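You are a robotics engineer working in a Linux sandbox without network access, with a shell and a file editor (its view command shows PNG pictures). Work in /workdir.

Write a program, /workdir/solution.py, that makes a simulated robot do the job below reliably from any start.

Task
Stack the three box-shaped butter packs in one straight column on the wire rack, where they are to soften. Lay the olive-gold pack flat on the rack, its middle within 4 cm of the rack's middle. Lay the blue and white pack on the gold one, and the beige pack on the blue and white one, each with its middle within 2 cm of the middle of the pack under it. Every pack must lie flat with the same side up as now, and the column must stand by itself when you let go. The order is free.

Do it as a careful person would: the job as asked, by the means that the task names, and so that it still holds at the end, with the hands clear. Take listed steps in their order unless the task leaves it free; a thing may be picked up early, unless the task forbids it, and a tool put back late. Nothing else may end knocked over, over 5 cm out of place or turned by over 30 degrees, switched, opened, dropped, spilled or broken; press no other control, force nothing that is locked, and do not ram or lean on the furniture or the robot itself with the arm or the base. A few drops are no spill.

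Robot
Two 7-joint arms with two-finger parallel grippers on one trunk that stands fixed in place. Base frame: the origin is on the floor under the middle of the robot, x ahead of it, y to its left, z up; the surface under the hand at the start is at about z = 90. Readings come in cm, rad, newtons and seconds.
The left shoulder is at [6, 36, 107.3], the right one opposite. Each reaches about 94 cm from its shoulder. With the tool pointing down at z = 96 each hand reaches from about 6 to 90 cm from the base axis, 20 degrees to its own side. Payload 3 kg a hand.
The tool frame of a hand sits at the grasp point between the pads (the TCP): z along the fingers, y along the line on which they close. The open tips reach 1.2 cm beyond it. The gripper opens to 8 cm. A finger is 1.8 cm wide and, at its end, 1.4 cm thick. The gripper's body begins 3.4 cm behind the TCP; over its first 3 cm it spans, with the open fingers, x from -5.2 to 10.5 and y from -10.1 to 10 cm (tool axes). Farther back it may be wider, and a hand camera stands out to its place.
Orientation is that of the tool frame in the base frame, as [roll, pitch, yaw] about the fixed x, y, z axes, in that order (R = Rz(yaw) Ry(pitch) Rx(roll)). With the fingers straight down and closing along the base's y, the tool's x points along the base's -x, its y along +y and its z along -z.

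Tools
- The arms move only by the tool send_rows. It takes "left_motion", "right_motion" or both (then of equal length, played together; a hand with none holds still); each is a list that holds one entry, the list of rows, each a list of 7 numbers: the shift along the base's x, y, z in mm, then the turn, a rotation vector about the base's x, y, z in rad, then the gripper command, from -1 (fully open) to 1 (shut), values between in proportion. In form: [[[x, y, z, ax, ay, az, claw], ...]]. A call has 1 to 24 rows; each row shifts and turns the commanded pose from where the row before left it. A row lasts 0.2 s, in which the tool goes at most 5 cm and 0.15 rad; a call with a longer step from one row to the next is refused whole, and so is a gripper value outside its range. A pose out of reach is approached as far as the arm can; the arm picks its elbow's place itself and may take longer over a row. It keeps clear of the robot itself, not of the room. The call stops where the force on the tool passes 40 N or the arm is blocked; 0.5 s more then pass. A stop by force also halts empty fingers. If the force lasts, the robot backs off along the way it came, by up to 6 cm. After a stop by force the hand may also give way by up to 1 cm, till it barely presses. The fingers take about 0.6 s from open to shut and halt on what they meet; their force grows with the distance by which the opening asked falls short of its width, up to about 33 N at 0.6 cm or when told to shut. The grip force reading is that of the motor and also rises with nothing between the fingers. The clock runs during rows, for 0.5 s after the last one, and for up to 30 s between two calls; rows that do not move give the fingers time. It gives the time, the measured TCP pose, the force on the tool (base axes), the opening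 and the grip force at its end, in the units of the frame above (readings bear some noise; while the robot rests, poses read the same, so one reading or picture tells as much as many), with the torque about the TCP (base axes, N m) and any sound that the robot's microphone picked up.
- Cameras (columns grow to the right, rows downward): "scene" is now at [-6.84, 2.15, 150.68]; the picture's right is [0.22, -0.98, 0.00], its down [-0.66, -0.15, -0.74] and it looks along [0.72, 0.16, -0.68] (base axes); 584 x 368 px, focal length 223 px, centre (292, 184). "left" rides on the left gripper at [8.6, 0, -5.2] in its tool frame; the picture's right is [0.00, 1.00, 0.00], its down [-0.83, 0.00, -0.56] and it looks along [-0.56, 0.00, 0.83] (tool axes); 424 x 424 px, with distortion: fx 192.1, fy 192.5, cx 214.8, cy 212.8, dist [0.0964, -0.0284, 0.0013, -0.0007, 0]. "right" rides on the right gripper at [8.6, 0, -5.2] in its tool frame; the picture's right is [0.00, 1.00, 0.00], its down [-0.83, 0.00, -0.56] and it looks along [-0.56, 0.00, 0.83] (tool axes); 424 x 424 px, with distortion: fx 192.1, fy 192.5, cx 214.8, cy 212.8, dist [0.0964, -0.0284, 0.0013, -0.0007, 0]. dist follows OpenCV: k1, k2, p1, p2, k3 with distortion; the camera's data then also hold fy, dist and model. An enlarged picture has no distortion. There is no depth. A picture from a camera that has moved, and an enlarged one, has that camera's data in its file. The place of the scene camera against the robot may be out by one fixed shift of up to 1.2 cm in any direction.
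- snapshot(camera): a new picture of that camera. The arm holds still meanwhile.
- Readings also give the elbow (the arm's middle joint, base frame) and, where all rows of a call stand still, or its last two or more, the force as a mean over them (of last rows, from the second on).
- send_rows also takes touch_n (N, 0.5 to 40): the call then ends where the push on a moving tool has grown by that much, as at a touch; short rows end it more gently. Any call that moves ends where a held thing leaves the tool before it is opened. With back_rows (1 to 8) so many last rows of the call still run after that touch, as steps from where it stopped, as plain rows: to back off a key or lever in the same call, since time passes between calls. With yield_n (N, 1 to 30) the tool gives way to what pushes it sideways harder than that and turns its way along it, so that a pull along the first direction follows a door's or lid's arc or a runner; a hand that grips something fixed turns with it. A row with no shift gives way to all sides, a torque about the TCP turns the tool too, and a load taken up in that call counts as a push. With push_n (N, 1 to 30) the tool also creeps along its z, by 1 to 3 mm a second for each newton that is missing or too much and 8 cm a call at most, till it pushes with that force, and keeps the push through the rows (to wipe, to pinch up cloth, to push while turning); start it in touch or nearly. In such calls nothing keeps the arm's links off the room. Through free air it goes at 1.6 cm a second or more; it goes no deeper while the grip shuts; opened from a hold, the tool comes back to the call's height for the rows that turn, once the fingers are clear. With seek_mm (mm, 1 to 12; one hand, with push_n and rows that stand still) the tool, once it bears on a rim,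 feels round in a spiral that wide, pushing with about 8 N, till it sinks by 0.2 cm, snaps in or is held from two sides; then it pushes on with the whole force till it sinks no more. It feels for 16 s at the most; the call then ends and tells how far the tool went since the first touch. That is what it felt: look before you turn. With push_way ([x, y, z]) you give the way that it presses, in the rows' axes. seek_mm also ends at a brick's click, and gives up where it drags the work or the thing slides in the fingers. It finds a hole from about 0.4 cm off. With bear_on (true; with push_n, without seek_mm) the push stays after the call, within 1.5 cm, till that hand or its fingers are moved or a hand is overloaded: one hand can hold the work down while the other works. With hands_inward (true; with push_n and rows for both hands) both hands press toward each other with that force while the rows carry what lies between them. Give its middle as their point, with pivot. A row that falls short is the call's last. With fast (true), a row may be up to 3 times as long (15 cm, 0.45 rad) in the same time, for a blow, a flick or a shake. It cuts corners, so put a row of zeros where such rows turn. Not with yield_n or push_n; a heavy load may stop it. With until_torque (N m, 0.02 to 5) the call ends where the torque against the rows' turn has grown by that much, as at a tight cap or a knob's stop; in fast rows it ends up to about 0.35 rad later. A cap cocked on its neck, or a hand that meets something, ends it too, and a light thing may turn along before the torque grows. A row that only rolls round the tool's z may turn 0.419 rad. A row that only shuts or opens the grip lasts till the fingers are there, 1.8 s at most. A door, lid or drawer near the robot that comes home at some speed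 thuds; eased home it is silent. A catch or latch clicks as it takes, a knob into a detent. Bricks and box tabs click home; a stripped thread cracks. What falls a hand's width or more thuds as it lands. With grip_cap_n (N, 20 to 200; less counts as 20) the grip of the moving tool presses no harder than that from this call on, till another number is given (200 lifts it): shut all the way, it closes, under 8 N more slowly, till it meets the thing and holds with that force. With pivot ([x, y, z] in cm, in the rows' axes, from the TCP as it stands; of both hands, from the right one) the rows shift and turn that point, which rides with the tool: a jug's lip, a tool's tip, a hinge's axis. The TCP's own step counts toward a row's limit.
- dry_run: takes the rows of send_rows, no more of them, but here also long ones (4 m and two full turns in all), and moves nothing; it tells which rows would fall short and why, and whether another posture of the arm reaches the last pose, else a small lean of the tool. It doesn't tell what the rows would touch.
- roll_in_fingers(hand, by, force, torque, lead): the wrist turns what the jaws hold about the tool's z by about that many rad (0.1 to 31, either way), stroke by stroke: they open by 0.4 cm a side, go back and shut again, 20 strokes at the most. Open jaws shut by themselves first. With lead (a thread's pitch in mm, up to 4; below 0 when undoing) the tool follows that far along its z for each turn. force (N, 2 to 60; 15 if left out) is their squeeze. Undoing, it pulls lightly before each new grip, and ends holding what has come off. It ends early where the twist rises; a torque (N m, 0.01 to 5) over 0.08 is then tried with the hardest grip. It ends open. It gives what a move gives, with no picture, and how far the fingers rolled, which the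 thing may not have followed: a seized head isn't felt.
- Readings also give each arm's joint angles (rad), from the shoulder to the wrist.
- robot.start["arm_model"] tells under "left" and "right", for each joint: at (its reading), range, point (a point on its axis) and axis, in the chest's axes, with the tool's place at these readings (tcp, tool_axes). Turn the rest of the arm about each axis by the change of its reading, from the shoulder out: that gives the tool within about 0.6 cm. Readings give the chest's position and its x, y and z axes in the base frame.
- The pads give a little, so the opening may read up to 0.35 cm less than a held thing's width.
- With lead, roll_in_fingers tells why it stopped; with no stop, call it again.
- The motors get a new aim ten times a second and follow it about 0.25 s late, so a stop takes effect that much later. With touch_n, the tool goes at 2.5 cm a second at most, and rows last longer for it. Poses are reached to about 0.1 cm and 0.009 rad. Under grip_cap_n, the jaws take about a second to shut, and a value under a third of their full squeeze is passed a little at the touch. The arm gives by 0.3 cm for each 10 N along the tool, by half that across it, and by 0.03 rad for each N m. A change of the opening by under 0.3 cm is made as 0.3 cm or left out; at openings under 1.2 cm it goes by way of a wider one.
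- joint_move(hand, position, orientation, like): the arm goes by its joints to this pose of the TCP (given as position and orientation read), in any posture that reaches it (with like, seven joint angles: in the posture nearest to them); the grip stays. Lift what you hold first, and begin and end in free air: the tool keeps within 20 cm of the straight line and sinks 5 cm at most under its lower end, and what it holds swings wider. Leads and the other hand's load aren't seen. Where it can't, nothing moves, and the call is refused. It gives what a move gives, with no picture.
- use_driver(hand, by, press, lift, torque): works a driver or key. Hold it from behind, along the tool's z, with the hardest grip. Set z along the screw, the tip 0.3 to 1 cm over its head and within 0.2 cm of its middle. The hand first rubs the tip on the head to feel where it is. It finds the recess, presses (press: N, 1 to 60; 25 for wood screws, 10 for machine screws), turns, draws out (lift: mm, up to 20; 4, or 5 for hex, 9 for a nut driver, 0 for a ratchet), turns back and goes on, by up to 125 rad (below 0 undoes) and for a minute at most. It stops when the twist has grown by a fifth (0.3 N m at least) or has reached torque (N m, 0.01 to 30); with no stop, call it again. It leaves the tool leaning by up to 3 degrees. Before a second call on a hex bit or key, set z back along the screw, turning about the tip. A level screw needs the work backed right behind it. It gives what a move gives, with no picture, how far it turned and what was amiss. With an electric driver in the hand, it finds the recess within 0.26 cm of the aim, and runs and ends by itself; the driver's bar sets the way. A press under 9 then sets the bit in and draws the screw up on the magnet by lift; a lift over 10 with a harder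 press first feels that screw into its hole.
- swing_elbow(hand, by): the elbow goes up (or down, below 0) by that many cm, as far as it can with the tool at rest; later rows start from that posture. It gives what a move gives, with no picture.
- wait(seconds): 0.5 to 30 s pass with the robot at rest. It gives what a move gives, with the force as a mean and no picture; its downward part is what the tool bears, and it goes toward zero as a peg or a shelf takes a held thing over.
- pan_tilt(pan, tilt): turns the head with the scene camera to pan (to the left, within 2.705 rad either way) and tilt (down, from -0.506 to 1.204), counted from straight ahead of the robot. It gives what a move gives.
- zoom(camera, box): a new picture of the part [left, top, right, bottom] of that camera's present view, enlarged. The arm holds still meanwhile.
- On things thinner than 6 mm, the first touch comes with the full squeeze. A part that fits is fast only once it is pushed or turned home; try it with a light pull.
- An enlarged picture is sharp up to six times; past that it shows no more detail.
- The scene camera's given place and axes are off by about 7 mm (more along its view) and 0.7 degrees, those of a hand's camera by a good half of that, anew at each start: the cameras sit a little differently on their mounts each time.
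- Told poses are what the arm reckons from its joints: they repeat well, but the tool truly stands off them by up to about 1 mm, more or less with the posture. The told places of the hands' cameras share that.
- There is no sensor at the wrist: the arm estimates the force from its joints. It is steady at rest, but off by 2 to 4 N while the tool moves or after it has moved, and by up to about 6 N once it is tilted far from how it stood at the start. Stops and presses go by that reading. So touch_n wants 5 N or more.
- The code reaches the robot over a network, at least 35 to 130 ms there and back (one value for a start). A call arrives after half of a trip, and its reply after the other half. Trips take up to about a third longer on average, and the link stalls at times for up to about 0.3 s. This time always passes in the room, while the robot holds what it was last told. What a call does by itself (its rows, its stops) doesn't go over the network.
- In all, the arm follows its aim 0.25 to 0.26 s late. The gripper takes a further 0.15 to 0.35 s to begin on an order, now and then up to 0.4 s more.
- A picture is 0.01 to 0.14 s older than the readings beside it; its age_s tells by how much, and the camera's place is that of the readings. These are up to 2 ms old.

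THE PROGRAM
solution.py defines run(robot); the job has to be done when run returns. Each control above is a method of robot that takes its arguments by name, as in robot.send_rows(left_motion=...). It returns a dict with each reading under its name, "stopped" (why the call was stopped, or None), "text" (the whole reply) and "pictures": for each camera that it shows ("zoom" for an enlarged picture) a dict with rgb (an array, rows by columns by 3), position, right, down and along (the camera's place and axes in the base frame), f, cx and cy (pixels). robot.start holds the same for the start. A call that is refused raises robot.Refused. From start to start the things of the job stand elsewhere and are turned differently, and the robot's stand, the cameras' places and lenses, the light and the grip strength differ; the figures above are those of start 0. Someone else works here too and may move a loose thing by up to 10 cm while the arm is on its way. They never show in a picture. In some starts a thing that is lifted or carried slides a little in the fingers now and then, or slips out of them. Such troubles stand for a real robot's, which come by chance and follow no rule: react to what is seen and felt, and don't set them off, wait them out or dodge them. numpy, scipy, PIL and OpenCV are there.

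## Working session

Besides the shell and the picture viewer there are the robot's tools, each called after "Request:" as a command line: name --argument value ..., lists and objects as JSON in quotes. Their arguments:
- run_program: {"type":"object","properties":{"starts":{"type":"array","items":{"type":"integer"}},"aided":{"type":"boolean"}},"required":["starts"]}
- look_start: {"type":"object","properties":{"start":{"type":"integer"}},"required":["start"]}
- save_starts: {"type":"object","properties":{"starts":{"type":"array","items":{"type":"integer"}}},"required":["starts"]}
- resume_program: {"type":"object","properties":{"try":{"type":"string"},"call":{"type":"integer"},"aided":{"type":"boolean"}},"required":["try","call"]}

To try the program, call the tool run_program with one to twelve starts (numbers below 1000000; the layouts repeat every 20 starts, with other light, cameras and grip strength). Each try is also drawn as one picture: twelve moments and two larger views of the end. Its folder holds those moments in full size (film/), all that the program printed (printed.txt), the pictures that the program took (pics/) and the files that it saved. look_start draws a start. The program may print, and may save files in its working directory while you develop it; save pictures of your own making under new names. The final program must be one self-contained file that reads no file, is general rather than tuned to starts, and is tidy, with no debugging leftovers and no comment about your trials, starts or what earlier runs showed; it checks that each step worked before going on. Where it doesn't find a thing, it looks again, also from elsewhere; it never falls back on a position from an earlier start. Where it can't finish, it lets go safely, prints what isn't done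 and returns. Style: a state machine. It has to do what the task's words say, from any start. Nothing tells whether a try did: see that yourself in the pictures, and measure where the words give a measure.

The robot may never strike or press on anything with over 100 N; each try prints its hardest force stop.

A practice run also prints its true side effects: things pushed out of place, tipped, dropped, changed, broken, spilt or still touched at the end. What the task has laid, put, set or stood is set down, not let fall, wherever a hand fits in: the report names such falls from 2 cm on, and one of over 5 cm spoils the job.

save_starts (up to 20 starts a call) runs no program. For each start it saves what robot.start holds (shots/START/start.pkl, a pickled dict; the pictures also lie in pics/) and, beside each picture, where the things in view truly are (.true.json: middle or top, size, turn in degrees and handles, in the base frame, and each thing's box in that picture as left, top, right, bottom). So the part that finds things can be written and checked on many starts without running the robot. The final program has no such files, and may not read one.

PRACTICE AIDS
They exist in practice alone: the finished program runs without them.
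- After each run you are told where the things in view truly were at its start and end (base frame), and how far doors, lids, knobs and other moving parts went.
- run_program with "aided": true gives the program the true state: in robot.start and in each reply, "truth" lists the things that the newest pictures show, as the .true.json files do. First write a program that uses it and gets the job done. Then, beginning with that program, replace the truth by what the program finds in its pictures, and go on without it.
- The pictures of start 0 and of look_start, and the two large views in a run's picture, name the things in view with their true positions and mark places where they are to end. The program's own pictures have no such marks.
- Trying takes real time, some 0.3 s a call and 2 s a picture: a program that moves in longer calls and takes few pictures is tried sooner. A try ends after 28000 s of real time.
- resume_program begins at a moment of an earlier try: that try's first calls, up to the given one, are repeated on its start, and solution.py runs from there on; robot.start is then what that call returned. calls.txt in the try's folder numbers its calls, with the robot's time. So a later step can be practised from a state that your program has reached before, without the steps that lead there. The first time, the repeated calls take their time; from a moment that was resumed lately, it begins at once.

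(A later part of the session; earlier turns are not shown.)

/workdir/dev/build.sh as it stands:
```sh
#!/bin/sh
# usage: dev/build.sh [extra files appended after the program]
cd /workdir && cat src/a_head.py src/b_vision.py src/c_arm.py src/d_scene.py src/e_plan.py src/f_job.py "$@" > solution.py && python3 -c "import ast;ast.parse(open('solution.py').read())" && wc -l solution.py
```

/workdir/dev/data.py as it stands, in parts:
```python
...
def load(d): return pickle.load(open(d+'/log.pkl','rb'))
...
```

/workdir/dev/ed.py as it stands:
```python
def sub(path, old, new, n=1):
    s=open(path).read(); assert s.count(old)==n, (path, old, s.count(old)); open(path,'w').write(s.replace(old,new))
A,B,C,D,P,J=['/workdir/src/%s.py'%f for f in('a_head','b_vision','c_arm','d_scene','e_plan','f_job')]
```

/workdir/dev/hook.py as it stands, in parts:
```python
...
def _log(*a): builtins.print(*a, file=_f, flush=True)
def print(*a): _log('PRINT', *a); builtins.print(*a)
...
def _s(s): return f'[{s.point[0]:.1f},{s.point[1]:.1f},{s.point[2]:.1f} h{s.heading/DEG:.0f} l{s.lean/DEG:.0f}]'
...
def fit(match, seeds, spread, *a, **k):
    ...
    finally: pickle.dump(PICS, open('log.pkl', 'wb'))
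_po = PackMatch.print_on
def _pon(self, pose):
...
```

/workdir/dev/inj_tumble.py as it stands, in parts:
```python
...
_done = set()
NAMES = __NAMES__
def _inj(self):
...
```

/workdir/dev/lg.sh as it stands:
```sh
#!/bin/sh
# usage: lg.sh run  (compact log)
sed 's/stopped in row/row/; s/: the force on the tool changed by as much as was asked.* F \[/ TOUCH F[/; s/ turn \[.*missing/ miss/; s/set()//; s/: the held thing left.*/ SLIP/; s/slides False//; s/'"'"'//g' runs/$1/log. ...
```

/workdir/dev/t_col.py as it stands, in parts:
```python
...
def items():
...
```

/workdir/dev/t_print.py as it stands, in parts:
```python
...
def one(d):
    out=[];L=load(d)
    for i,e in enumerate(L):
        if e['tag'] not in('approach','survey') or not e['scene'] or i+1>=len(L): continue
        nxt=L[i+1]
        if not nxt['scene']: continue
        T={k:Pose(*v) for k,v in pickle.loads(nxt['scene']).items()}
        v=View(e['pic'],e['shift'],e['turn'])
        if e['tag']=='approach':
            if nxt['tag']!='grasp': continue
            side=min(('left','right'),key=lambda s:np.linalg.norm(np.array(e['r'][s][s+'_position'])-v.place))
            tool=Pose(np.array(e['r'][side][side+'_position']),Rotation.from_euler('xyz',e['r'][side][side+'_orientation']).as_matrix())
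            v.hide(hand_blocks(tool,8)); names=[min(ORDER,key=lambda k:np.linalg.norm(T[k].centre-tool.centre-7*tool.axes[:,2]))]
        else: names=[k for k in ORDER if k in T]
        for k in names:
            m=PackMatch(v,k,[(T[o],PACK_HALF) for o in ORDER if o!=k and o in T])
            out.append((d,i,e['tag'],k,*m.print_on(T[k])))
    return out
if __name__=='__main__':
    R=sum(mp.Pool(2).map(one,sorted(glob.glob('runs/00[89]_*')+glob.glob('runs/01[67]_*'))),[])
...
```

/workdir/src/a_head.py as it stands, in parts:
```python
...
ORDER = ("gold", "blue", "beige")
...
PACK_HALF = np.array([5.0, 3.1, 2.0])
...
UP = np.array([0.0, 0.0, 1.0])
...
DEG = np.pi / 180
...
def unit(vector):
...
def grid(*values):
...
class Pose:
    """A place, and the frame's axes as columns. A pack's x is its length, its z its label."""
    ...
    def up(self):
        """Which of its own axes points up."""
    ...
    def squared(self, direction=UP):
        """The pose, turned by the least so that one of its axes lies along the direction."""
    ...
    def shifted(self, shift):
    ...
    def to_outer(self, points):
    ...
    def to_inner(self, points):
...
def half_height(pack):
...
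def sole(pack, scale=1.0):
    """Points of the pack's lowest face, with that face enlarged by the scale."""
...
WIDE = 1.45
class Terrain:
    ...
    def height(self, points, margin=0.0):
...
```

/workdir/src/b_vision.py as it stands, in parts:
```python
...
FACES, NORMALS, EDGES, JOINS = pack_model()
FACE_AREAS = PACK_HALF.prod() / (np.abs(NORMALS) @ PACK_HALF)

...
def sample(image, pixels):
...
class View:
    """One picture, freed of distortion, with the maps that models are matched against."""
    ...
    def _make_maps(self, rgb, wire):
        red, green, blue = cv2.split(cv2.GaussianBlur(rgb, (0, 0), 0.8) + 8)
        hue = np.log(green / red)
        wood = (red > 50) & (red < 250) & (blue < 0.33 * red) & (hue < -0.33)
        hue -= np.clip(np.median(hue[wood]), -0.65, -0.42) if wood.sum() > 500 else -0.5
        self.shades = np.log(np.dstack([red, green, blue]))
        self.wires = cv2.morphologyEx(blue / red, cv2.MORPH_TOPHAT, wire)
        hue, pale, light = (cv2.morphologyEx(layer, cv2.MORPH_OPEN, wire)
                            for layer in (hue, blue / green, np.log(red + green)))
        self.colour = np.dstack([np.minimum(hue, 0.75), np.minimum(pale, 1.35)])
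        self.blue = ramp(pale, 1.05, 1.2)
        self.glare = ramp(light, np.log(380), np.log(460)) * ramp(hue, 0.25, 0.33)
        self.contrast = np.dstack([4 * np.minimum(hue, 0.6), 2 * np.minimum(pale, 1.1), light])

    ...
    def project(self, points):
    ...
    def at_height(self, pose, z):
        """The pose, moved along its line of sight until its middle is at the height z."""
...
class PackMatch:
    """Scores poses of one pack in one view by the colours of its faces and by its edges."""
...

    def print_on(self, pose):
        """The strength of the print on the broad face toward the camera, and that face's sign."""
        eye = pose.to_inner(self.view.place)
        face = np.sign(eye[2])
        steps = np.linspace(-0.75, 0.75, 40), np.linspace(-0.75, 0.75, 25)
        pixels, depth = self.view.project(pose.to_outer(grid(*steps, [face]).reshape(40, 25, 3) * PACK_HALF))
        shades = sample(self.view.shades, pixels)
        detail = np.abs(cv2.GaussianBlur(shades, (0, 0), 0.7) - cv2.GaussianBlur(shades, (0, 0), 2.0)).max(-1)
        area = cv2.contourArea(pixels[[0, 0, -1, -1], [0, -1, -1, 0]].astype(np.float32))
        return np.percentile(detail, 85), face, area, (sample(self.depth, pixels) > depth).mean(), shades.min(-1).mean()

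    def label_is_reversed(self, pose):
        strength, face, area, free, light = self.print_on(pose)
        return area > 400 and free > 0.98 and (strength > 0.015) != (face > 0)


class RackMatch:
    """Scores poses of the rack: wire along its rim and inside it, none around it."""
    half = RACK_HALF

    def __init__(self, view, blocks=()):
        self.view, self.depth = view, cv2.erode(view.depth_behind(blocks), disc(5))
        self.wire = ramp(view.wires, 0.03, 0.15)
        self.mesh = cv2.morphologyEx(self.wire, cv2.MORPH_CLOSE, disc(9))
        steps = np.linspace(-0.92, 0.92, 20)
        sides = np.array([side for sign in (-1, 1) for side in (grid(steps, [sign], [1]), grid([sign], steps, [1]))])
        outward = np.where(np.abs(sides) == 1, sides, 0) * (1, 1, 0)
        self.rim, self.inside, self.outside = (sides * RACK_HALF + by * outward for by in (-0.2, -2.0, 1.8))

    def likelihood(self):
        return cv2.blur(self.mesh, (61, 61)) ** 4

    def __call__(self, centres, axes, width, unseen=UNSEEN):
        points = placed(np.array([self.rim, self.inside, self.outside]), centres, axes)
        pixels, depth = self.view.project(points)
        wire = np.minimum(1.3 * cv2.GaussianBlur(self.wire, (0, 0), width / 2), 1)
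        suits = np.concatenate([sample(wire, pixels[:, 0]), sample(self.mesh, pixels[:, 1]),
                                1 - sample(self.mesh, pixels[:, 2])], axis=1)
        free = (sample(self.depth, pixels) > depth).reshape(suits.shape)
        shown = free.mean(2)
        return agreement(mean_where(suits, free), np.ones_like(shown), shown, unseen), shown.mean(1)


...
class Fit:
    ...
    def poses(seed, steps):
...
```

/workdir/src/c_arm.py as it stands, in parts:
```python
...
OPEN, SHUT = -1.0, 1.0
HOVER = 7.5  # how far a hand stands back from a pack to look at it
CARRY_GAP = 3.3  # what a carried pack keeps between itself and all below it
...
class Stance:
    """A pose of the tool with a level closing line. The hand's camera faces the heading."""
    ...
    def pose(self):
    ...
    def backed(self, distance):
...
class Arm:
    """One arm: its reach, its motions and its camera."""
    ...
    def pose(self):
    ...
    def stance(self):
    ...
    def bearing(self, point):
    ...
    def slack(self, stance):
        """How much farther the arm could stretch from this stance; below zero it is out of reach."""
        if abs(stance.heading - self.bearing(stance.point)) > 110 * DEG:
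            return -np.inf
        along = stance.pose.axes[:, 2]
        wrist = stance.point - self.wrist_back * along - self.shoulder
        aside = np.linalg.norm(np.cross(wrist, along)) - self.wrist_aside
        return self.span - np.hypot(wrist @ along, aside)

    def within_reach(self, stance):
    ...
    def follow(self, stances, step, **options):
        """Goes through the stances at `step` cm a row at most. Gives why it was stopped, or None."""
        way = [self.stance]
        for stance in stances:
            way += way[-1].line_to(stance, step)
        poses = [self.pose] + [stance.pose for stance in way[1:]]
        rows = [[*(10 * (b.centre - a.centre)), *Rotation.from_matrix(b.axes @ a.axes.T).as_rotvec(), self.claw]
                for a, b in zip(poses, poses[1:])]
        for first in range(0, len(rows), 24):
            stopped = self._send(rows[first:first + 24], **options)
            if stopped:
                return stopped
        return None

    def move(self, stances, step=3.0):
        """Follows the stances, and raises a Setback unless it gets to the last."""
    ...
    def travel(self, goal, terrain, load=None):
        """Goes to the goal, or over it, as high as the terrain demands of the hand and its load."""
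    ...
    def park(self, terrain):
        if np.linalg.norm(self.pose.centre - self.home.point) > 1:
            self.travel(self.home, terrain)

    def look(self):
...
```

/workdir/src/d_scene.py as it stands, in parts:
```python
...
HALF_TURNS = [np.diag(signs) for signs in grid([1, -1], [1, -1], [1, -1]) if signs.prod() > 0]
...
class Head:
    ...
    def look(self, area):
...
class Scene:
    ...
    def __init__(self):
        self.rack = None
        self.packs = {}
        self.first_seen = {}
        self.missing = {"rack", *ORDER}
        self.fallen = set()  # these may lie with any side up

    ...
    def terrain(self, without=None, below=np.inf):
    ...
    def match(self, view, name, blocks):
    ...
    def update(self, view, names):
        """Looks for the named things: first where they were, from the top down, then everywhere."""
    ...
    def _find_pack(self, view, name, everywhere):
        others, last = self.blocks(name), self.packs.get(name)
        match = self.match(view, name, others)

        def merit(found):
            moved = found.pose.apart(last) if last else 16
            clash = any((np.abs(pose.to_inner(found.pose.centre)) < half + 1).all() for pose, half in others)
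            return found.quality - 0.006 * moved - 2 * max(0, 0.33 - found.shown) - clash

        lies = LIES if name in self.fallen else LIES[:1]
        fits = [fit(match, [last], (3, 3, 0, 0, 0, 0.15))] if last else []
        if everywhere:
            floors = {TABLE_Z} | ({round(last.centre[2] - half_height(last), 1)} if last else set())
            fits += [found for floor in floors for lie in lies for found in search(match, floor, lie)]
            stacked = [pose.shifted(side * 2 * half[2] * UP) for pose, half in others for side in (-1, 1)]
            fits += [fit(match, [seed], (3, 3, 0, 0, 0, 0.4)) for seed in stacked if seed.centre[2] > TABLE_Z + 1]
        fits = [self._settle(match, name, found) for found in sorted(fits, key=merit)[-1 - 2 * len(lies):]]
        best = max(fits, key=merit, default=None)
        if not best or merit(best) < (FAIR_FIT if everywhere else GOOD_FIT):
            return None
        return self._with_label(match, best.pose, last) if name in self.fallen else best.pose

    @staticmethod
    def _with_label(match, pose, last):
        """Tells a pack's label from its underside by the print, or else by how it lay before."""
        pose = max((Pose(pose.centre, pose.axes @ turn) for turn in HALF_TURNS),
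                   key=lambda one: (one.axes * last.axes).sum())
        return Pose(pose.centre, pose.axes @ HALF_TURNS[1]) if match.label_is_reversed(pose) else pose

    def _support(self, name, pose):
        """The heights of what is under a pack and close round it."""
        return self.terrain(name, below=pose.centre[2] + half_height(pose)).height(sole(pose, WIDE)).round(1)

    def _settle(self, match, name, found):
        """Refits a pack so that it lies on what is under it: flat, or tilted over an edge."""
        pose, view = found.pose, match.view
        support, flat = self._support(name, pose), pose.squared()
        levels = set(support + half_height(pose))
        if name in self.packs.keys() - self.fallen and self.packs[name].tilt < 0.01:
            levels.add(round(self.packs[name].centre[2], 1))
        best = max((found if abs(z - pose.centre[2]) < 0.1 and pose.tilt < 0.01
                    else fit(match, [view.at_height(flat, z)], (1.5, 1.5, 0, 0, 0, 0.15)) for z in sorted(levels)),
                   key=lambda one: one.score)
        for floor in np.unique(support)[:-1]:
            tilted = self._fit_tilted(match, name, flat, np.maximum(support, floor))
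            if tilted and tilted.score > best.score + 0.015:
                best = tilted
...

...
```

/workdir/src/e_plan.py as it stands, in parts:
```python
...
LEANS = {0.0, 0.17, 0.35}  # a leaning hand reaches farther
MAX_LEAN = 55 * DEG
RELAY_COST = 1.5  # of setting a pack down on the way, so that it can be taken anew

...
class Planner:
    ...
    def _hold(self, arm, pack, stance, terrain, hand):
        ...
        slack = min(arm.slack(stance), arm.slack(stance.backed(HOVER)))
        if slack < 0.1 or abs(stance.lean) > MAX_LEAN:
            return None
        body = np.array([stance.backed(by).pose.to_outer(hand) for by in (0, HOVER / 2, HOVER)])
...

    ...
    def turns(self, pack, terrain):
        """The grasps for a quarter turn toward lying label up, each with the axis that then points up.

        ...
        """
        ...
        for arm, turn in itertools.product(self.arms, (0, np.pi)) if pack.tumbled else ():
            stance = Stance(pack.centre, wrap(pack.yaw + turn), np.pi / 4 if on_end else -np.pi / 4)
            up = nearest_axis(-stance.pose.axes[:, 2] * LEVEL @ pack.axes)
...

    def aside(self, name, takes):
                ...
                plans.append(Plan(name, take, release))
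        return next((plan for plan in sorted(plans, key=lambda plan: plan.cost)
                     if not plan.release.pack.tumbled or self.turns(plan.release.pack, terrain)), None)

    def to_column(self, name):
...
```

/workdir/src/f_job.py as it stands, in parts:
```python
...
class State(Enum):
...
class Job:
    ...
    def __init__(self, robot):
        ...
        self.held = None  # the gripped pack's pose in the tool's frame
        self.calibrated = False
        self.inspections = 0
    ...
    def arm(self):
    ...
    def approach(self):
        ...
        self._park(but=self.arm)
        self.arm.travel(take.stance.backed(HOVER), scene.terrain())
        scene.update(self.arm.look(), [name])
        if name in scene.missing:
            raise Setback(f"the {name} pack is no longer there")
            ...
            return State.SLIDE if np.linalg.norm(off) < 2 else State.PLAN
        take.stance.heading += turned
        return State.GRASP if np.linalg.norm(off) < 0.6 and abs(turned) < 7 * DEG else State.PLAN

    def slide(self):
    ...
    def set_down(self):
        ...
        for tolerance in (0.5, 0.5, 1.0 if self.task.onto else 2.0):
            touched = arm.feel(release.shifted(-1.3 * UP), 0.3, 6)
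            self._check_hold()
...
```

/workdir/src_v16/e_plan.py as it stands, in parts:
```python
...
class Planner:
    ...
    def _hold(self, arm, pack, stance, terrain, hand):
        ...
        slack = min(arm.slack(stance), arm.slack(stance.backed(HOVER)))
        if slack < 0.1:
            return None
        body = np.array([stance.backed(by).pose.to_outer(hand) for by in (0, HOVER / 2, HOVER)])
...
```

```bash
cd /workdir && cat > dev/t_patch.py <<'E'
from common import *
import sys,re
def patches(d):
    out=[];L=load(d)
    for i,e in enumerate(L[:-1]):
        if e['tag'] not in('approach','survey','inspect') or not e['scene'] or not L[i+1]['scene']: continue
        T={k:Pose(*v) for k,v in pickle.loads(L[i+1]['scene']).items()}
        v=View(e['pic'],e['shift'],e['turn'])
        for k in NAMES:
            if k not in T: continue
            m=PackMatch(v,k,[(T[o],PACK_HALF) for o in ORDER if o!=k and o in T]); pose=T[k]
            face=np.sign(pose.to_inner(v.place)[2]); steps=np.linspace(-0.75,0.75,40),np.linspace(-0.75,0.75,25)
            px,dep=v.project(pose.to_outer(grid(*steps,[face]).reshape(40,25,3)*PACK_HALF))
            area=cv2.contourArea(px[[0,0,-1,-1],[0,-1,-1,0]].astype(np.float32))
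            if area<400 or (sample(m.depth,px)>dep).mean()<0.98: continue
            if e['tag']!='survey' and np.linalg.norm(pose.centre-v.place)>30: continue
            out.append((d,i,e['tag'],k,abs(pose.up[2]),area,sample(v.shades,px)))
    return out
def det(a): return np.abs(cv2.GaussianBlur(a,(0,0),0.7)-cv2.GaussianBlur(a,(0,0),2.0))
NAMES=sys.argv[1].split(',')
if __name__=='__main__':
    R=sum(mp.Pool(2).map(patches,sorted(sum((glob.glob(a) for a in sys.argv[2:]),[]))),[])
    pickle.dump(R,open('dev/patch.pkl','wb'))
    R.sort(key=lambda r:np.percentile(det(r[6]).max(-1),85)); print(len(R))
    ims=[]
    for r in R[:60]:
        s=r[6]; im=cv2.resize(np.clip(np.exp(s)-8,0,255).astype(np.uint8)[:,:,::-1],(100,160),interpolation=cv2.INTER_CUBIC)
        im=cv2.copyMakeBorder(im,0,44,0,4,0)
        for j,t in enumerate((f'{r[0][-3:]}:{r[1]} {r[2][0]}{"" if r[4] else " V"}',f'L{np.percentile(det(s).max(-1),85):.3f}',f'C{np.percentile(det(s[...,2]-s[...,1]),95):.3f}')): cv2.putText(im,t,(1,173+14*j),0,0.42,(255,255,255),1)
        ims.append(im)
    ims+=[ims[0]*0]*(-len(ims)%15)
    cv2.imwrite('dev/o_patch.png',np.vstack([np.hstack(ims[i:i+15]) for i in range(0,len(ims),15)]))
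E
OMP_NUM_THREADS=1 python3 dev/t_patch.py beige 'runs/019_*' runs/017_start105 runs/016_start207; grep -n "" runs/019_start112/calls.txt | sed -n '143,152p' | cut -c1-200; dev/tl.sh 019_start104 beige | cut -c1-150 | grep -v "^ALIGN\|^CARRY\|^SET"
```

```text
85
143:143 324.0 s snapshot
144:144 324.9 s send_rows
145:145 327.2 s send_rows
146:146 328.3 s send_rows
147:147 329.5 s send_rows
148:148 330.7 s send_rows
149:149 332.0 s send_rows
150:150 332.8 s send_rows
151:151 333.5 s send_rows
152:152 334.3 s send_rows
INJECT beige 6.8 [74.2,8.5,106.2 h69 l20] PRINT carry: injected drop 
RECOVER T([78.1,3.5,94.9],-136.0,90) 
SURVEY print beige [0.01, -1.0, 520.602, 1.0, 4.31] beige: (80.8,3.7,93.1 y-135 t0 UP+y) 
PLAN beige left [78.5,1.4,94.4 h-135 l-45] -> [52.1,-9.4,98.2 h-150 l45] onto None  cost 3.10 
APPROACH print beige [0.032, 1.0, 10.804, 1.0, 4.258] beige: (78.1,3.8,94.9 y-135 t0 UP+y) 
PLAN beige left [75.9,1.5,96.2 h-135 l-45] -> [52.1,-9.4,98.2 h-150 l45] onto None  cost 2.37 
APPROACH print beige [0.024, -1.0, 371.014, 1.0, 5.352] beige: (78.3,3.9,94.9 y-135 t0 UP+y) 
GRASP T([78.1,3.6,94.9],-136.0,90) held [1.23 0.   3.22] 41.4 cam [ 0.57 -0.   -0.84] goal (51.0,-10.0,95.0 y-60 t0 UP-x) 
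SURVEY print beige [0.011, -1.0, 746.312, 1.0, 3.838] beige: (50.9,-10.2,95.0 y-60 t0 UP-x) 
PLAN beige right [51.0,-10.3,98.2 h120 l45] -> [52.6,-7.2,92.2 h60 l-45] onto None  cost 2.75 
APPROACH print beige [0.089, 1.0, 5385.927, 1.0, 3.71] beige: (51.1,-9.1,95.0 y-69 t0 UP-x) 
PLAN beige right [51.2,-9.3,98.2 h111 l45] -> [52.6,-7.2,92.2 h60 l-45] onto None  cost 2.28 
APPROACH print beige [0.094, 1.0, 6138.126, 1.0, 3.806] beige: (51.3,-9.0,95.0 y-73 t0 UP-x) 
GRASP send [51.5,-9.3,98.4 h107 l45] {touch_n: 8} row 16 (right hand) TOUCH F[1.4, -1.6, 3.1] op 8.0 T([51.0,-10.1,95.0],-101.0,90) PRINT grasp: the f
RECOVER T([51.0,-10.1,95.0],-144.0,90) T([51.0,-10.1,95.0],-167.0,90) 
SURVEY print beige [0.013, -1.0, 737.75, 1.0, 3.793] beige: (50.9,-10.2,95.0 y-61 t0 UP-x) 
PLAN beige right [51.0,-10.3,98.2 h119 l45] -> [52.6,-7.2,92.2 h60 l-45] onto None  cost 2.75 
APPROACH print beige [0.085, 1.0, 5487.104, 1.0, 3.782] beige: (51.1,-9.1,95.0 y-67 t0 UP-x) 
PLAN beige right [51.2,-9.3,98.2 h113 l45] -> [52.6,-7.2,92.2 h60 l-45] onto None  cost 3.28 
APPROACH print beige [0.089, 1.0, 6165.893, 1.0, 3.664] beige: (51.2,-9.2,95.0 y-66 t0 UP-x) 
GRASP T([51.4,-9.9,95.0],-161.0,90) held [2.06 0.   2.47] -44.7 cam [-0.12  0.    0.18] goal (51.0,-10.0,92.0 y-120 t0) 
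SURVEY print beige [0.058, 1.0, 1132.741, 1.0, 4.677] beige: (50.8,-10.4,92.0 y-118 t0) 
PLAN beige left [50.8,-10.4,92.3 h62 l0] -> [73.1,15.4,102.1 h62 l0] onto blue  cost 1.00 
APPROACH print beige [0.047, 1.0, 4584.122, 1.0, 5.391] beige: (50.9,-10.3,92.0 y-119 t0) 
GRASP T([50.9,-10.3,92.0],61.0,0) held [-0.05  0.    0.3 ] -0.1 cam [ 0.59 -0.   -0.87] goal (73.1,15.4,101.8 y62 t0) 
SURVEY beige: (72.6,15.2,101.8 y-119 t0) 
PLAN beige left [50.9,-10.3,92.3 h61 l0] -> [73.1,15.4,102.1 h62 l0] onto blue  cost 1.00 
FINISH PRINT The column stands on the rack.
```

View /workdir/dev/o_patch.png

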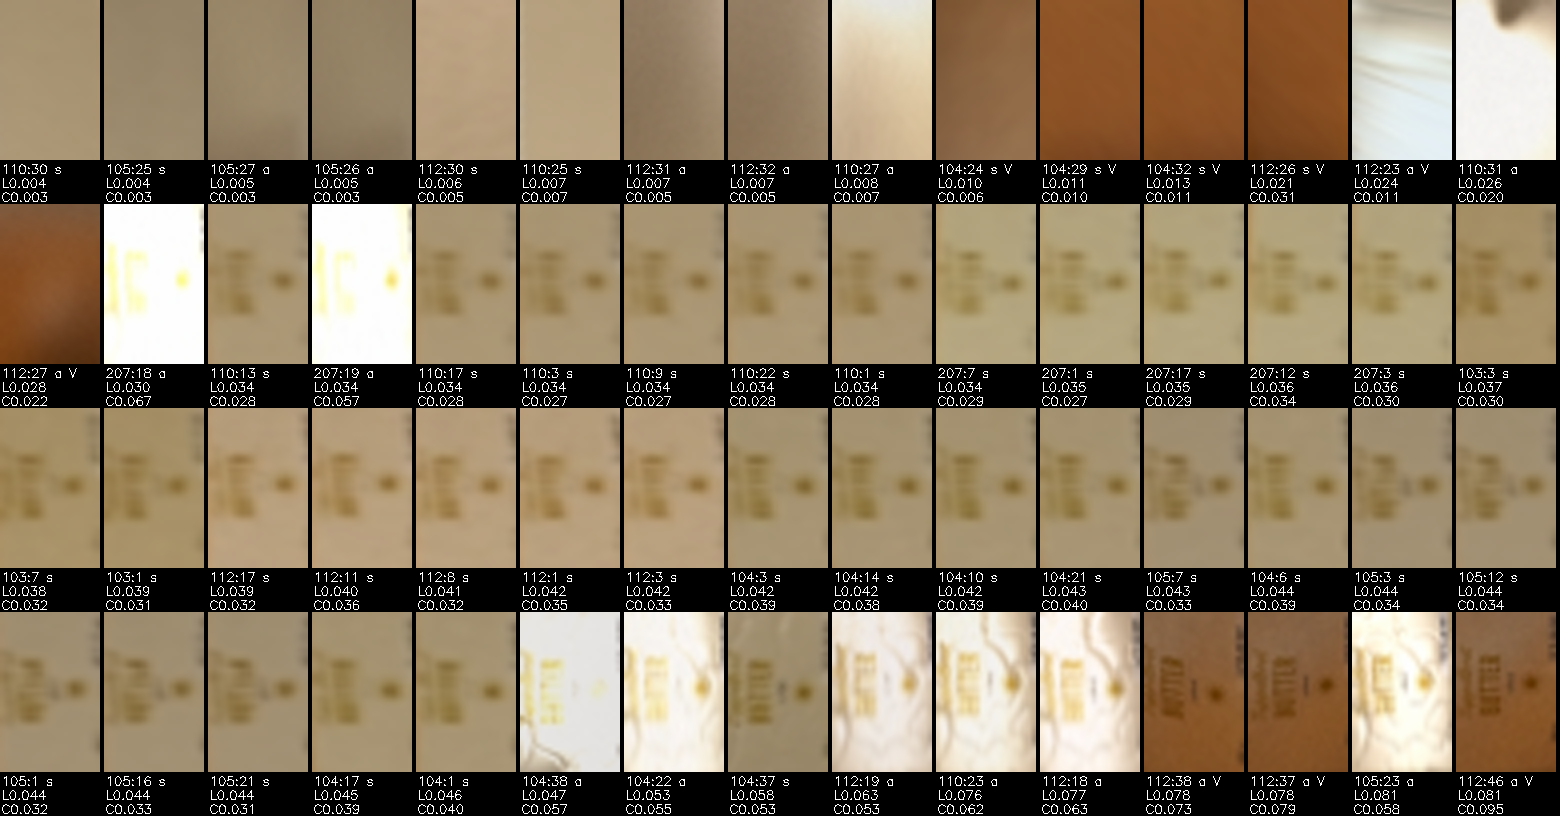

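```bash
cd /workdir && python3 - <<'E'
exec(open('dev/ed.py').read())
s=open(B).read()
a=s.index('\n    def print_on(self, pose):'); b=s.index('\n\nclass RackMatch:')
s=s[:a]+'''
    def print_on(self, pose):
        """The fine pattern of the broad face that is toward the camera, or None if it shows badly."""
        eye = pose.to_inner(self.view.place)
        points = (PRINT_GRID * PACK_HALF * (1, np.sign(eye[2]), np.sign(eye[2])))
        pixels, depth = self.view.project(pose.to_outer(points))
        area = cv2.contourArea(pixels[[0, 0, -1, -1], [0, -1, -1, 0]].astype(np.float32))
        if area < 400 or abs(unit(eye)[2]) < 0.4 or (sample(self.depth, pixels) < depth).mean() > 0.1:
            return None
        shades = sample(self.view.shades, pixels)
        return cv2.GaussianBlur(shades, (0, 0), 0.9) - cv2.GaussianBlur(shades, (0, 0), 2.2)


def share_of_print(pattern, label):
    """How strongly the label's print, either way round, shows in the pattern: about 1 on the label itself."""
    label = label[5:-5, 3:-3]
    return max(cv2.matchTemplate(pattern, np.ascontiguousarray(turned), cv2.TM_CCOEFF).max()
               for turned in (label, label[::-1, ::-1])) / (label ** 2).sum()
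'''+s[b:]
s=s.replace("self.shades = np.log(np.dstack([red, green, blue]))","self.shades = np.log(blue)")
s=s.replace("FACE_AREAS = ","PRINT_GRID = grid(np.linspace(-0.8, 0.8, 40), np.linspace(-0.8, 0.8, 25), [1]).reshape(40, 25, 3)\nFACE_AREAS = ")
s=s.replace("points = (PRINT_GRID * PACK_HALF * (1, np.sign(eye[2]), np.sign(eye[2])))","points = PRINT_GRID * PACK_HALF * (1, np.sign(eye[2]), np.sign(eye[2]))")
open(B,'w').write(s)
E
cat > dev/t_patch.py <<'E'
from common import *
import sys
def patches(d):
    out=[];L=load(d);lab={}
    for i,e in enumerate(L[:-1]):
        if e['tag'] not in('approach','survey','inspect','calibrate') or not L[i+1]['scene']: continue
        T={k:Pose(*v) for k,v in pickle.loads(L[i+1]['scene']).items()}
        v=View(e['pic'],e['shift'],e['turn'])
        for k in ORDER:
            if k not in T: continue
            if e['tag']=='approach' and (np.linalg.norm(T[k].centre-v.place)>22 or abs(unit(T[k].centre-v.place)@v.axes[0])>0.15): continue
            m=PackMatch(v,k,[(T[o],PACK_HALF) for o in ORDER if o!=k and o in T]); p=m.print_on(T[k])
            if p is None: continue
            if k not in lab: lab[k]=p; continue
            ncc=max(cv2.matchTemplate(p,np.ascontiguousarray(t),cv2.TM_CCOEFF_NORMED).max() for t in(lab[k][5:-5,3:-3],lab[k][5:-5,3:-3][::-1,::-1]))
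            out.append((f'{d[5:8]}_{d[14:]}:{i}{e["tag"][0]}{"" if T[k].up[2] else "V"}',k,round(float(share_of_print(p,lab[k])),2),round(float(ncc),2)))
    return out
if __name__=='__main__':
    R=sum(mp.Pool(2).map(patches,sorted(sum((glob.glob(a) for a in sys.argv[1:]),[]))),[])
    for k in ORDER:
        r=sorted([x for x in R if x[1]==k],key=lambda x:x[2]); print(k,len(r),np.percentile([x[2] for x in r],[10,50,100]),' '.join(f'{x[0]}={x[2]}/{x[3]}' for x in r[:26 if k=='beige' else 8]))
E
OMP_NUM_THREADS=1 python3 dev/t_patch.py 'runs/00[89]_*' 'runs/01[689]_*' runs/017_start105
python3 - <<'E'
import pickle,numpy as np
L=pickle.load(open('runs/019_start112/log.pkl','rb'))
print([e['r']['left']['left_joint angles'] for e in L[-2:]])
s=pickle.load(open('shots/0/start.pkl','rb')); print(s['arm_model']['left']['range'], s['left_joint angles'])
E
```

```text
gold 248 [0.6  0.82 1.48] 018_103:19a=0.34/0.34 018_103:21a=0.34/0.34 018_103:11a=0.38/0.37 018_103:14a=0.38/0.36 018_103:17a=0.38/0.36 018_103:9s=0.49/0.76 018_103:16s=0.49/0.77 018_103:23s=0.49/0.76
blue 292 [0.81 0.96 2.12] 019_112:11sV=0.09/0.24 016_200:16s=0.35/0.4 016_218:24s=0.37/0.5 008_14:2c=0.45/0.8 016_207:2c=0.47/0.75 016_200:12s=0.65/0.77 016_208:2c=0.65/0.85 008_18:2c=0.66/0.83
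beige 302 [0.71 0.97 1.66] 017_105:26a=0.01/0.22 017_105:27a=0.01/0.16 017_105:25s=0.02/0.32 019_110:26i=0.02/0.21 019_110:30s=0.02/0.23 019_112:31a=0.02/0.14 019_112:32a=0.02/0.14 019_104:24sV=0.03/0.24 019_104:29sV=0.03/0.29 019_104:32sV=0.03/0.23 019_112:30s=0.03/0.35 019_110:27a=0.04/0.2 019_110:25s=0.06/0.19 019_110:31a=0.07/0.1 019_112:27aV=0.08/0.22 019_104:38a=0.39/0.66 016_207:19a=0.57/0.7 018_104:2c=0.57/0.93 016_207:18a=0.58/0.75 009_112:2c=0.61/0.93 019_104:2c=0.61/0.94 009_119:2c=0.63/0.92 018_112:2c=0.63/0.93 009_104:2c=0.65/0.91 019_112:2c=0.65/0.93 016_208:2c=0.68/0.92
[[0.545, 0.492, -0.084, 1.728, 1.073, 0.876, -1.852], [1.15, 0.895, -0.499, 1.19, -0.377, 1.358, -1.189]]
[[-2.86234, 2.86234], [-1.72788, 1.72788], [-2.86234, 2.86234], [0.10472, 3.03687], [-2.86234, 2.86234], [-0.57596, 3.12414], [-3.64774, 2.07694]] [0.187, -0.164, 0.089, 1.897, 0.014, 1.407, 0.272]
```

```bash
cd /workdir && python3 - <<'E'
exec(open('dev/ed.py').read())
# labels
sub(D,'''        self.first_seen = {}
''','''        self.first_seen = {}
        self.labels = {}  # each pack's print, as it first showed
''')
sub(D,'''        return self._with_label(match, best.pose, last) if name in self.fallen else best.pose

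    @staticmethod
    def _with_label(match, pose, last):
        """Tells a pack's label from its underside by the print, or else by how it lay before."""
        pose = max((Pose(pose.centre, pose.axes @ turn) for turn in HALF_TURNS),
                   key=lambda one: (one.axes * last.axes).sum())
        return Pose(pose.centre, pose.axes @ HALF_TURNS[1]) if match.label_is_reversed(pose) else pose
''','''        if name in self.fallen:
            return self._with_label(match, name, best.pose)
        if self.labels.get(name) is None:
            self.labels[name] = match.print_on(best.pose)
        return best.pose

    def _with_label(self, match, name, pose):
        """Tells a pack's label from its underside by the print, or else by how it lay before."""
        options = [Pose(pose.centre, pose.axes @ turn) for turn in HALF_TURNS]
        pattern, label = match.print_on(pose), self.labels.get(name)
        if pattern is not None and label is not None:
            label_shows = share_of_print(pattern, label) > 0.2
            options = [one for one in options if (one.to_inner(match.view.place)[2] > 0) == label_shows]
        return max(options, key=lambda one: (one.axes * self.packs[name].axes).sum())
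''')
# resting level
sub(D,'''    def _support(self, name, pose):
        """The heights of what is under a pack and close round it."""
        return self.terrain(name, below=pose.centre[2] + half_height(pose)).height(sole(pose, WIDE)).round(1)
''','''    def _support(self, name, pose, scale=WIDE):
        """The heights of what is under a pack's sole, enlarged by the scale."""
        return self.terrain(name, below=pose.centre[2] + half_height(pose)).height(sole(pose, scale)).round(1)
''')
s=open(D).read()
a=s.index('        pose, view = found.pose, match.view\n'); b=s.index('        for floor in np.unique(support)[:-1]:')
s=s[:a]+'''        pose, last = found.pose, self.packs.get(name)
        support, flat, rise = self._support(name, pose), pose.squared(), half_height(pose)
        kept = {round(last.centre[2], 1)} if last and last.tilt < 0.01 and name not in self.fallen else set()

        def on_level(z):
            same = abs(z - pose.centre[2]) < 0.1 and pose.tilt < 0.01
            one = found if same else fit(match, [match.view.at_height(flat, z)], (1.5, 1.5, 0, 0, 0, 0.15))
            rests = z in kept or abs(self._support(name, one.pose, 0.5).max() + rise - z) < 0.5
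            return one.score - (0 if rests else 0.1), one

        best = max(map(on_level, sorted(kept.union((support + rise).round(1)))), key=lambda pair: pair[0])[1]
'''+s[b:]
open(D,'w').write(s)
# arm
sub(C,'''HOVER = 7.5''','''MAX_LEAN = 60 * DEG
HOVER = 7.5''')
sub(C,"if abs(stance.heading - self.bearing(stance.point)) > 110 * DEG:","if abs(stance.heading - self.bearing(stance.point)) > 110 * DEG or abs(stance.lean) > MAX_LEAN:")
sub(P,"MAX_LEAN = 55 * DEG\n","TURN_LEAN = 45 * DEG\n")
sub(P,"        if slack < 0.1 or abs(stance.lean) > MAX_LEAN:\n","        if slack < 0.1:\n")
sub(P,"np.pi / 4 if on_end else -np.pi / 4","TURN_LEAN if on_end else -TURN_LEAN")
sub(C,'''        poses = [self.pose] + [stance.pose for stance in way[1:]]
        rows = [[*(10 * (b.centre - a.centre)), *Rotation.from_matrix(b.axes @ a.axes.T).as_rotvec(), self.claw]
                for a, b in zip(poses, poses[1:])]
''','''        rows = []
        for a, b in itertools.pairwise([self.pose] + [stance.pose for stance in way[1:]]):
            shift, turn = 10 * (b.centre - a.centre), Rotation.from_matrix(b.axes @ a.axes.T).as_rotvec()
            parts = int(max(np.linalg.norm(shift) / 49, np.linalg.norm(turn) / 0.145)) + 1
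            rows += [[*shift / parts, *turn / parts, self.claw]] * parts
''')
sub(C,'''        if np.linalg.norm(self.pose.centre - self.home.point) > 1:
            self.travel(self.home, terrain)
''','''        """Goes home. If the arm's posture bars the straight way, it goes by its joints."""
        try:
            if np.linalg.norm(self.pose.centre - self.home.point) > 1:
                self.travel(self.home, terrain)
        except Setback:
            self.move([self.within_reach(self.stance.shifted((self.home.point - self.pose.centre) * UP))])
            self.readings = self.robot.joint_move(
                hand=self.side, position=self.home.point.tolist(), orientation=[np.pi, 0.0, np.pi],
                like=self.robot.start[f"{self.side}_joint angles"])
''')
# planner
sub(P,'''        return next((plan for plan in sorted(plans, key=lambda plan: plan.cost)
                     if not plan.release.pack.tumbled or self.turns(plan.release.pack, terrain)), None)
''','''        best, limit = None, np.inf
        for plan in itertools.takewhile(lambda plan: plan.cost < limit, sorted(plans, key=lambda plan: plan.cost)):
            cost, laid = plan.cost, plan.release.pack
            if laid.tumbled:
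                cost += min((take.cost - TURN_LEAN for take, _ in self.turns(laid, terrain)), default=np.inf)
            if cost < limit:
                best, limit = plan, cost
        return best
''')
# job
sub(J,'''        self.arm.travel(take.stance.backed(HOVER), scene.terrain())
        scene.update(self.arm.look(), [name])
''','''        lean = min(take.stance.lean, max(LEANS)) if take.pack.tumbled else take.stance.lean
        self.arm.travel(Stance(take.stance.point, take.stance.heading, lean).backed(HOVER), scene.terrain())
        scene.update(self.arm.look(), [name])
''')
sub(J,'''        take.stance.heading += turned
        return State.GRASP if np.linalg.norm(off) < 0.6 and abs(turned) < 7 * DEG else State.PLAN
''','''        if np.linalg.norm(off) > 0.6 or abs(turned) > 7 * DEG or pack.axes[:, 2] @ take.pack.axes[:, 2] < 0.9:
            return State.PLAN
        take.stance.heading += turned
        if lean != take.stance.lean:
            self.arm.travel(take.stance.backed(HOVER), scene.terrain())
        return State.GRASP
''')
sub(J,"release.shifted(-1.3 * UP)","release.shifted(-2.4 * UP)")
H='dev/hook.py'
s=open(H).read(); s=s[:s.index('_po = PackMatch.print_on')]+'''_sp = share_of_print
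def share_of_print(a, b):
    r = _sp(a, b); _log('    print', round(float(r), 2)); return r
_mv = Arm.move
def _move(self, stances, step=3.0):
    try: _mv(self, stances, step)
    except Setback: _log('    SHORT', _s(self.stance), 'for', _s(stances[-1]), self.readings[self.side + '_joint angles']); _log('    text', self.readings['text'][:300].replace('\\n', ' ')); raise
Arm.move = _move
'''; open(H,'w').write(s)
E
sed "s/__NAMES__/lambda seed: (('gold','beige'),('blue','beige'),('gold','blue'))[seed%3]/" dev/inj_tumble.py > dev/inj_now.py; dev/build.sh dev/hook.py dev/inj_now.py; time OMP_NUM_THREADS=1 python3 dev/t_replay.py 'runs/016_*' | cut -c1-260
```

```text
1377 solution.py
39 surveys
real	0m24.852s
user	0m41.507s
sys	0m1.019s
```

Request:
run_program --starts '[110,112,103,105]' --aided true

```text
start 110: the program ran to its end; ended at 1087 s after 408 calls; force stops 0; side effects: butter pack tipped; picture: runs/020_start110/film.png
truly, at the start (base frame, cm): butter pack middle [51.0, -10.0, 92.0], turned -90.0 degrees; cooling rack top [67.5, 13.6, 91.8], turned 169.0 degrees; butter pack middle [64.0, -10.0, 92.0], turned -90.0 degrees; butter pack middle [77.0, -10.0, 92.0], turned -90.0 degrees; cooling rack middle [67.5, 13.6, 90.9], turned 169.0 degrees; clear cake box middle [55.2, 41.2, 91.8], turned -60.0 degrees; cake box lid middle [69.1, 49.2, 94.3], turned to 162.0 degrees (shut 0.0, open 162.0); pumpkin cake middle [82.3, 45.3, 92.5]
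truly, at the end (base frame, cm): butter pack middle [67.5, 14.3, 93.8], turned -111.0 degrees; cooling rack top [67.5, 13.8, 91.8], turned 170.0 degrees; butter pack middle [67.5, 14.3, 97.8], turned -112.0 degrees; butter pack middle [70.9, -9.9, 95.0], turned -70.0 degrees; clear cake box middle [55.2, 41.2, 91.8], turned -60.0 degrees; cake box lid middle [69.1, 49.2, 94.3], turned to 162.0 degrees (shut 0.0, open 162.0); cooling rack middle [67.5, 13.8, 90.9], turned 170.0 degrees; pumpkin cake middle [82.3, 45.3, 92.5]; paper square middle [83.3, 47.0, 90.1], its own corners [[78.4, 55.8, 90.0], [74.0, 43.9, 90.0], [88.7, 37.8, 90.0], [89.0, 51.7, 90.5]], 100% lying open
truly, parts that move: cake box lid turns from 0 (shut) to 162 (open) degrees: 162 at the start, 162 to 162 on the way, 162 at the end
The gold pack is set down at x = 67.3, y = 13.7.
grasp: the fingers met something on their way round the blue pack
carry: injected drop
The blue pack is set down at x = 67.3, y = 14.0.
carry: injected drop
The beige pack is set down at x = 77.0, y = -10.0.
The beige pack is set down at x = 71.1, y = -10.0.
approach: the right arm fell short
plan: the measurements do not settle
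inspect: the right arm fell short
plan: the measurements do not settle
approach: the beige pack is no longer there
plan: the measurements do not settle
approach: the beige pack is no longer there
plan: the measurements do not settle
grasp: the fingers did not close on the beige pack
approach: the beige pack is no longer there
approach: the beige pack is no longer there
approach: the beige pack is no longer there
approach: the beige pack is no longer there
approach: the beige pack is no longer there
approach: the beige pack is no longer there
approach: the beige pack is no longer there
approach: the beige pack is no longer there
plan: the measurements do not settle
approach: the beige pack is no longer there
plan: the measurements do not settle
plan: the measurements do not settle
Not done, still to be stacked: beige.

start 112: the program ran to its end; ended at 263 s after 147 calls; force stops 0; side effects: none; picture: runs/020_start112/film.png
truly, at the start (base frame, cm): butter pack middle [51.0, -10.0, 92.0], turned -90.0 degrees; cooling rack top [70.9, 15.5, 91.8], turned -7.0 degrees; butter pack middle [64.0, -10.0, 92.0], turned -90.0 degrees; butter pack middle [77.0, -10.0, 92.0], turned -90.0 degrees; cooling rack middle [70.9, 15.5, 90.9], turned -7.0 degrees; clear cake box middle [55.2, 41.2, 91.8], turned -60.0 degrees; cake box lid middle [69.1, 49.2, 94.3], turned to 162.0 degrees (shut 0.0, open 162.0); pumpkin cake middle [82.3, 45.3, 92.5]
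truly, at the end (base frame, cm): butter pack middle [70.2, 16.0, 93.8], turned -110.0 degrees; butter pack middle [70.4, 16.1, 97.8], turned -110.0 degrees; butter pack middle [64.7, -5.5, 92.0], turned -120.0 degrees; cooling rack middle [70.9, 15.5, 90.9], turned -7.0 degrees
truly, parts that move: cake box lid turns from 0 (shut) to 162 (open) degrees: 162 at the start, 162 to 162 on the way, 162 at the end
The gold pack is set down at x = 70.4, y = 16.5.
carry: injected drop
The blue pack is set down at x = 70.5, y = 16.7.
carry: injected drop
The beige pack is set down at x = 65.1, y = -5.0.
The beige pack is set down at x = 65.0, y = -5.0.
survey: the left arm fell short
survey: the left arm fell short
survey: the left arm fell short
survey: the left arm fell short
survey: the left arm fell short
survey: the left arm fell short
survey: the left arm fell short
survey: the left arm fell short
survey: the left arm fell short
survey: the left arm fell short
survey: the left arm fell short
survey: the left arm fell short
survey: the left arm fell short
survey: the left arm fell short
survey: the left arm fell short
survey: the left arm fell short
survey: the left arm fell short
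survey: the left arm fell short
survey: the left arm fell short
survey: the left arm fell short
survey: the left arm fell short
survey: the left arm fell short
survey: the left arm fell short
survey: the left arm fell short
The hands could not be drawn clear: the left arm fell short
Not done, still to be stacked: beige.

start 103: the program ran to its end; ended at 1239 s after 559 calls; force stops 0; side effects: butter pack tipped; picture: runs/020_start103/film.png
truly, at the start (base frame, cm): butter pack middle [46.0, -10.0, 92.0], turned -90.0 degrees; cooling rack top [63.6, 11.0, 91.8], turned 5.0 degrees; butter pack middle [59.0, -10.0, 92.0], turned -90.0 degrees; butter pack middle [72.0, -10.0, 92.0], turned -90.0 degrees; cooling rack middle [63.6, 11.0, 90.9], turned 5.0 degrees; clear cake box middle [50.2, 41.2, 91.8], turned -60.0 degrees
truly, at the end (base frame, cm): butter pack middle [62.5, 10.8, 93.8], turned -91.0 degrees; butter pack middle [62.5, 10.7, 97.8], turned -90.0 degrees; butter pack middle [69.1, -9.7, 92.0], turned 89.0 degrees; clear cake box middle [50.2, 41.2, 91.8], turned -60.0 degrees; cake box lid middle [64.0, 49.2, 94.3], turned to 162.0 degrees (shut 0.0, open 162.0); pumpkin cake middle [77.3, 45.3, 92.5]; cooling rack middle [63.6, 11.0, 90.9], turned 5.0 degrees; paper square middle [78.2, 47.1, 90.1], its own corners [[73.4, 55.8, 90.0], [69.0, 43.9, 90.0], [83.7, 37.8, 90.0], [84.0, 51.8, 90.5]], 100% lying open
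truly, parts that move: cake box lid turns from 0 (shut) to 162 (open) degrees: 162 at the start, 162 to 162 on the way, 162 at the end
carry: injected drop
The gold pack is set down at x = 62.5, y = 10.8.
The blue pack is set down at x = 62.4, y = 10.4.
carry: injected drop
The beige pack is set down at x = 69.1, y = -10.0.
The beige pack is set down at x = 69.0, y = -10.0.
The beige pack is set down at x = 69.0, y = -10.0.
The beige pack is set down at x = 69.0, y = -9.9.
The beige pack is set down at x = 69.0, y = -10.0.
The beige pack is set down at x = 69.1, y = -10.0.
The beige pack is set down at x = 69.0, y = -10.0.
The beige pack is set down at x = 69.0, y = -10.0.
The beige pack is set down at x = 69.1, y = -10.0.
The beige pack is set down at x = 69.1, y = -10.0.
The beige pack is set down at x = 69.0, y = -10.0.
The beige pack is set down at x = 69.0, y = -10.1.
The beige pack is set down at x = 69.0, y = -10.1.
The beige pack is set down at x = 69.0, y = -10.0.
The beige pack is set down at x = 69.1, y = -10.0.
The beige pack is set down at x = 69.0, y = -10.0.
The beige pack is set down at x = 69.0, y = -9.9.
The beige pack is set down at x = 69.1, y = -10.1.
The beige pack is set down at x = 69.0, y = -10.0.
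The beige pack is set down at x = 68.9, y = -10.0.
The beige pack is set down at x = 69.0, y = -10.0.
The beige pack is set down at x = 69.1, y = -10.0.
The beige pack is set down at x = 69.0, y = -10.0.
The beige pack is set down at x = 69.1, y = -10.0.
The beige pack is set down at x = 69.1, y = -10.0.
The beige pack is set down at x = 69.0, y = -10.0.
The beige pack is set down at x = 69.0, y = -10.0.
The beige pack is set down at x = 69.1, y = -10.0.
The beige pack is set down at x = 69.0, y = -10.0.
The beige pack is set down at x = 69.0, y = -10.0.
The beige pack is set down at x = 69.0, y = -10.1.
The beige pack is set down at x = 69.0, y = -10.0.
The beige pack is set down at x = 69.1, y = -10.0.
The beige pack is set down at x = 69.0, y = -10.0.
The beige pack is set down at x = 69.0, y = -10.0.
The beige pack is set down at x = 69.0, y = -10.1.
The beige pack is set down at x = 69.0, y = -10.0.
Not done, still to be stacked: beige.

start 105: the program ran to its end; ended at 169 s after 84 calls; force stops 0; side effects: none; picture: runs/020_start105/film.png
truly, at the start (base frame, cm): butter pack middle [51.0, -10.0, 92.0], turned -90.0 degrees; cooling rack top [69.7, 13.8, 91.8], turned 173.0 degrees; butter pack middle [64.0, -10.0, 92.0], turned -90.0 degrees; butter pack middle [77.0, -10.0, 92.0], turned -90.0 degrees; cooling rack middle [69.7, 13.8, 90.9], turned 173.0 degrees; clear cake box middle [55.2, 41.2, 91.8], turned -60.0 degrees; cake box lid middle [69.0, 49.2, 94.3], turned to 162.0 degrees (shut 0.0, open 162.0); pumpkin cake middle [82.3, 45.3, 92.5]
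truly, at the end (base frame, cm): butter pack middle [68.9, 13.6, 93.8], turned -90.0 degrees; cooling rack top [69.7, 13.8, 91.8], turned 173.0 degrees; butter pack middle [68.9, 13.7, 97.8], turned -89.0 degrees; butter pack middle [68.9, 13.5, 101.8], turned -86.0 degrees; clear cake box middle [55.2, 41.2, 91.8], turned -60.0 degrees; cake box lid middle [69.0, 49.2, 94.3], turned to 162.0 degrees (shut 0.0, open 162.0); cooling rack middle [69.7, 13.8, 90.9], turned 173.0 degrees; pumpkin cake middle [82.3, 45.3, 92.5]; paper square middle [83.2, 47.1, 90.1], its own corners [[78.4, 55.8, 90.0], [74.0, 43.9, 90.0], [88.7, 37.8, 90.0], [89.0, 51.8, 90.5]], 100% lying open
truly, parts that move: cake box lid turns from 0 (shut) to 162 (open) degrees: 162 at the start, 162 to 162 on the way, 162 at the end
carry: injected drop
The gold pack is set down at x = 68.9, y = 14.1.
carry: injected drop
The blue pack is set down at x = 68.9, y = 13.5.
The beige pack is set down at x = 69.0, y = 12.7.
The column stands on the rack.
```

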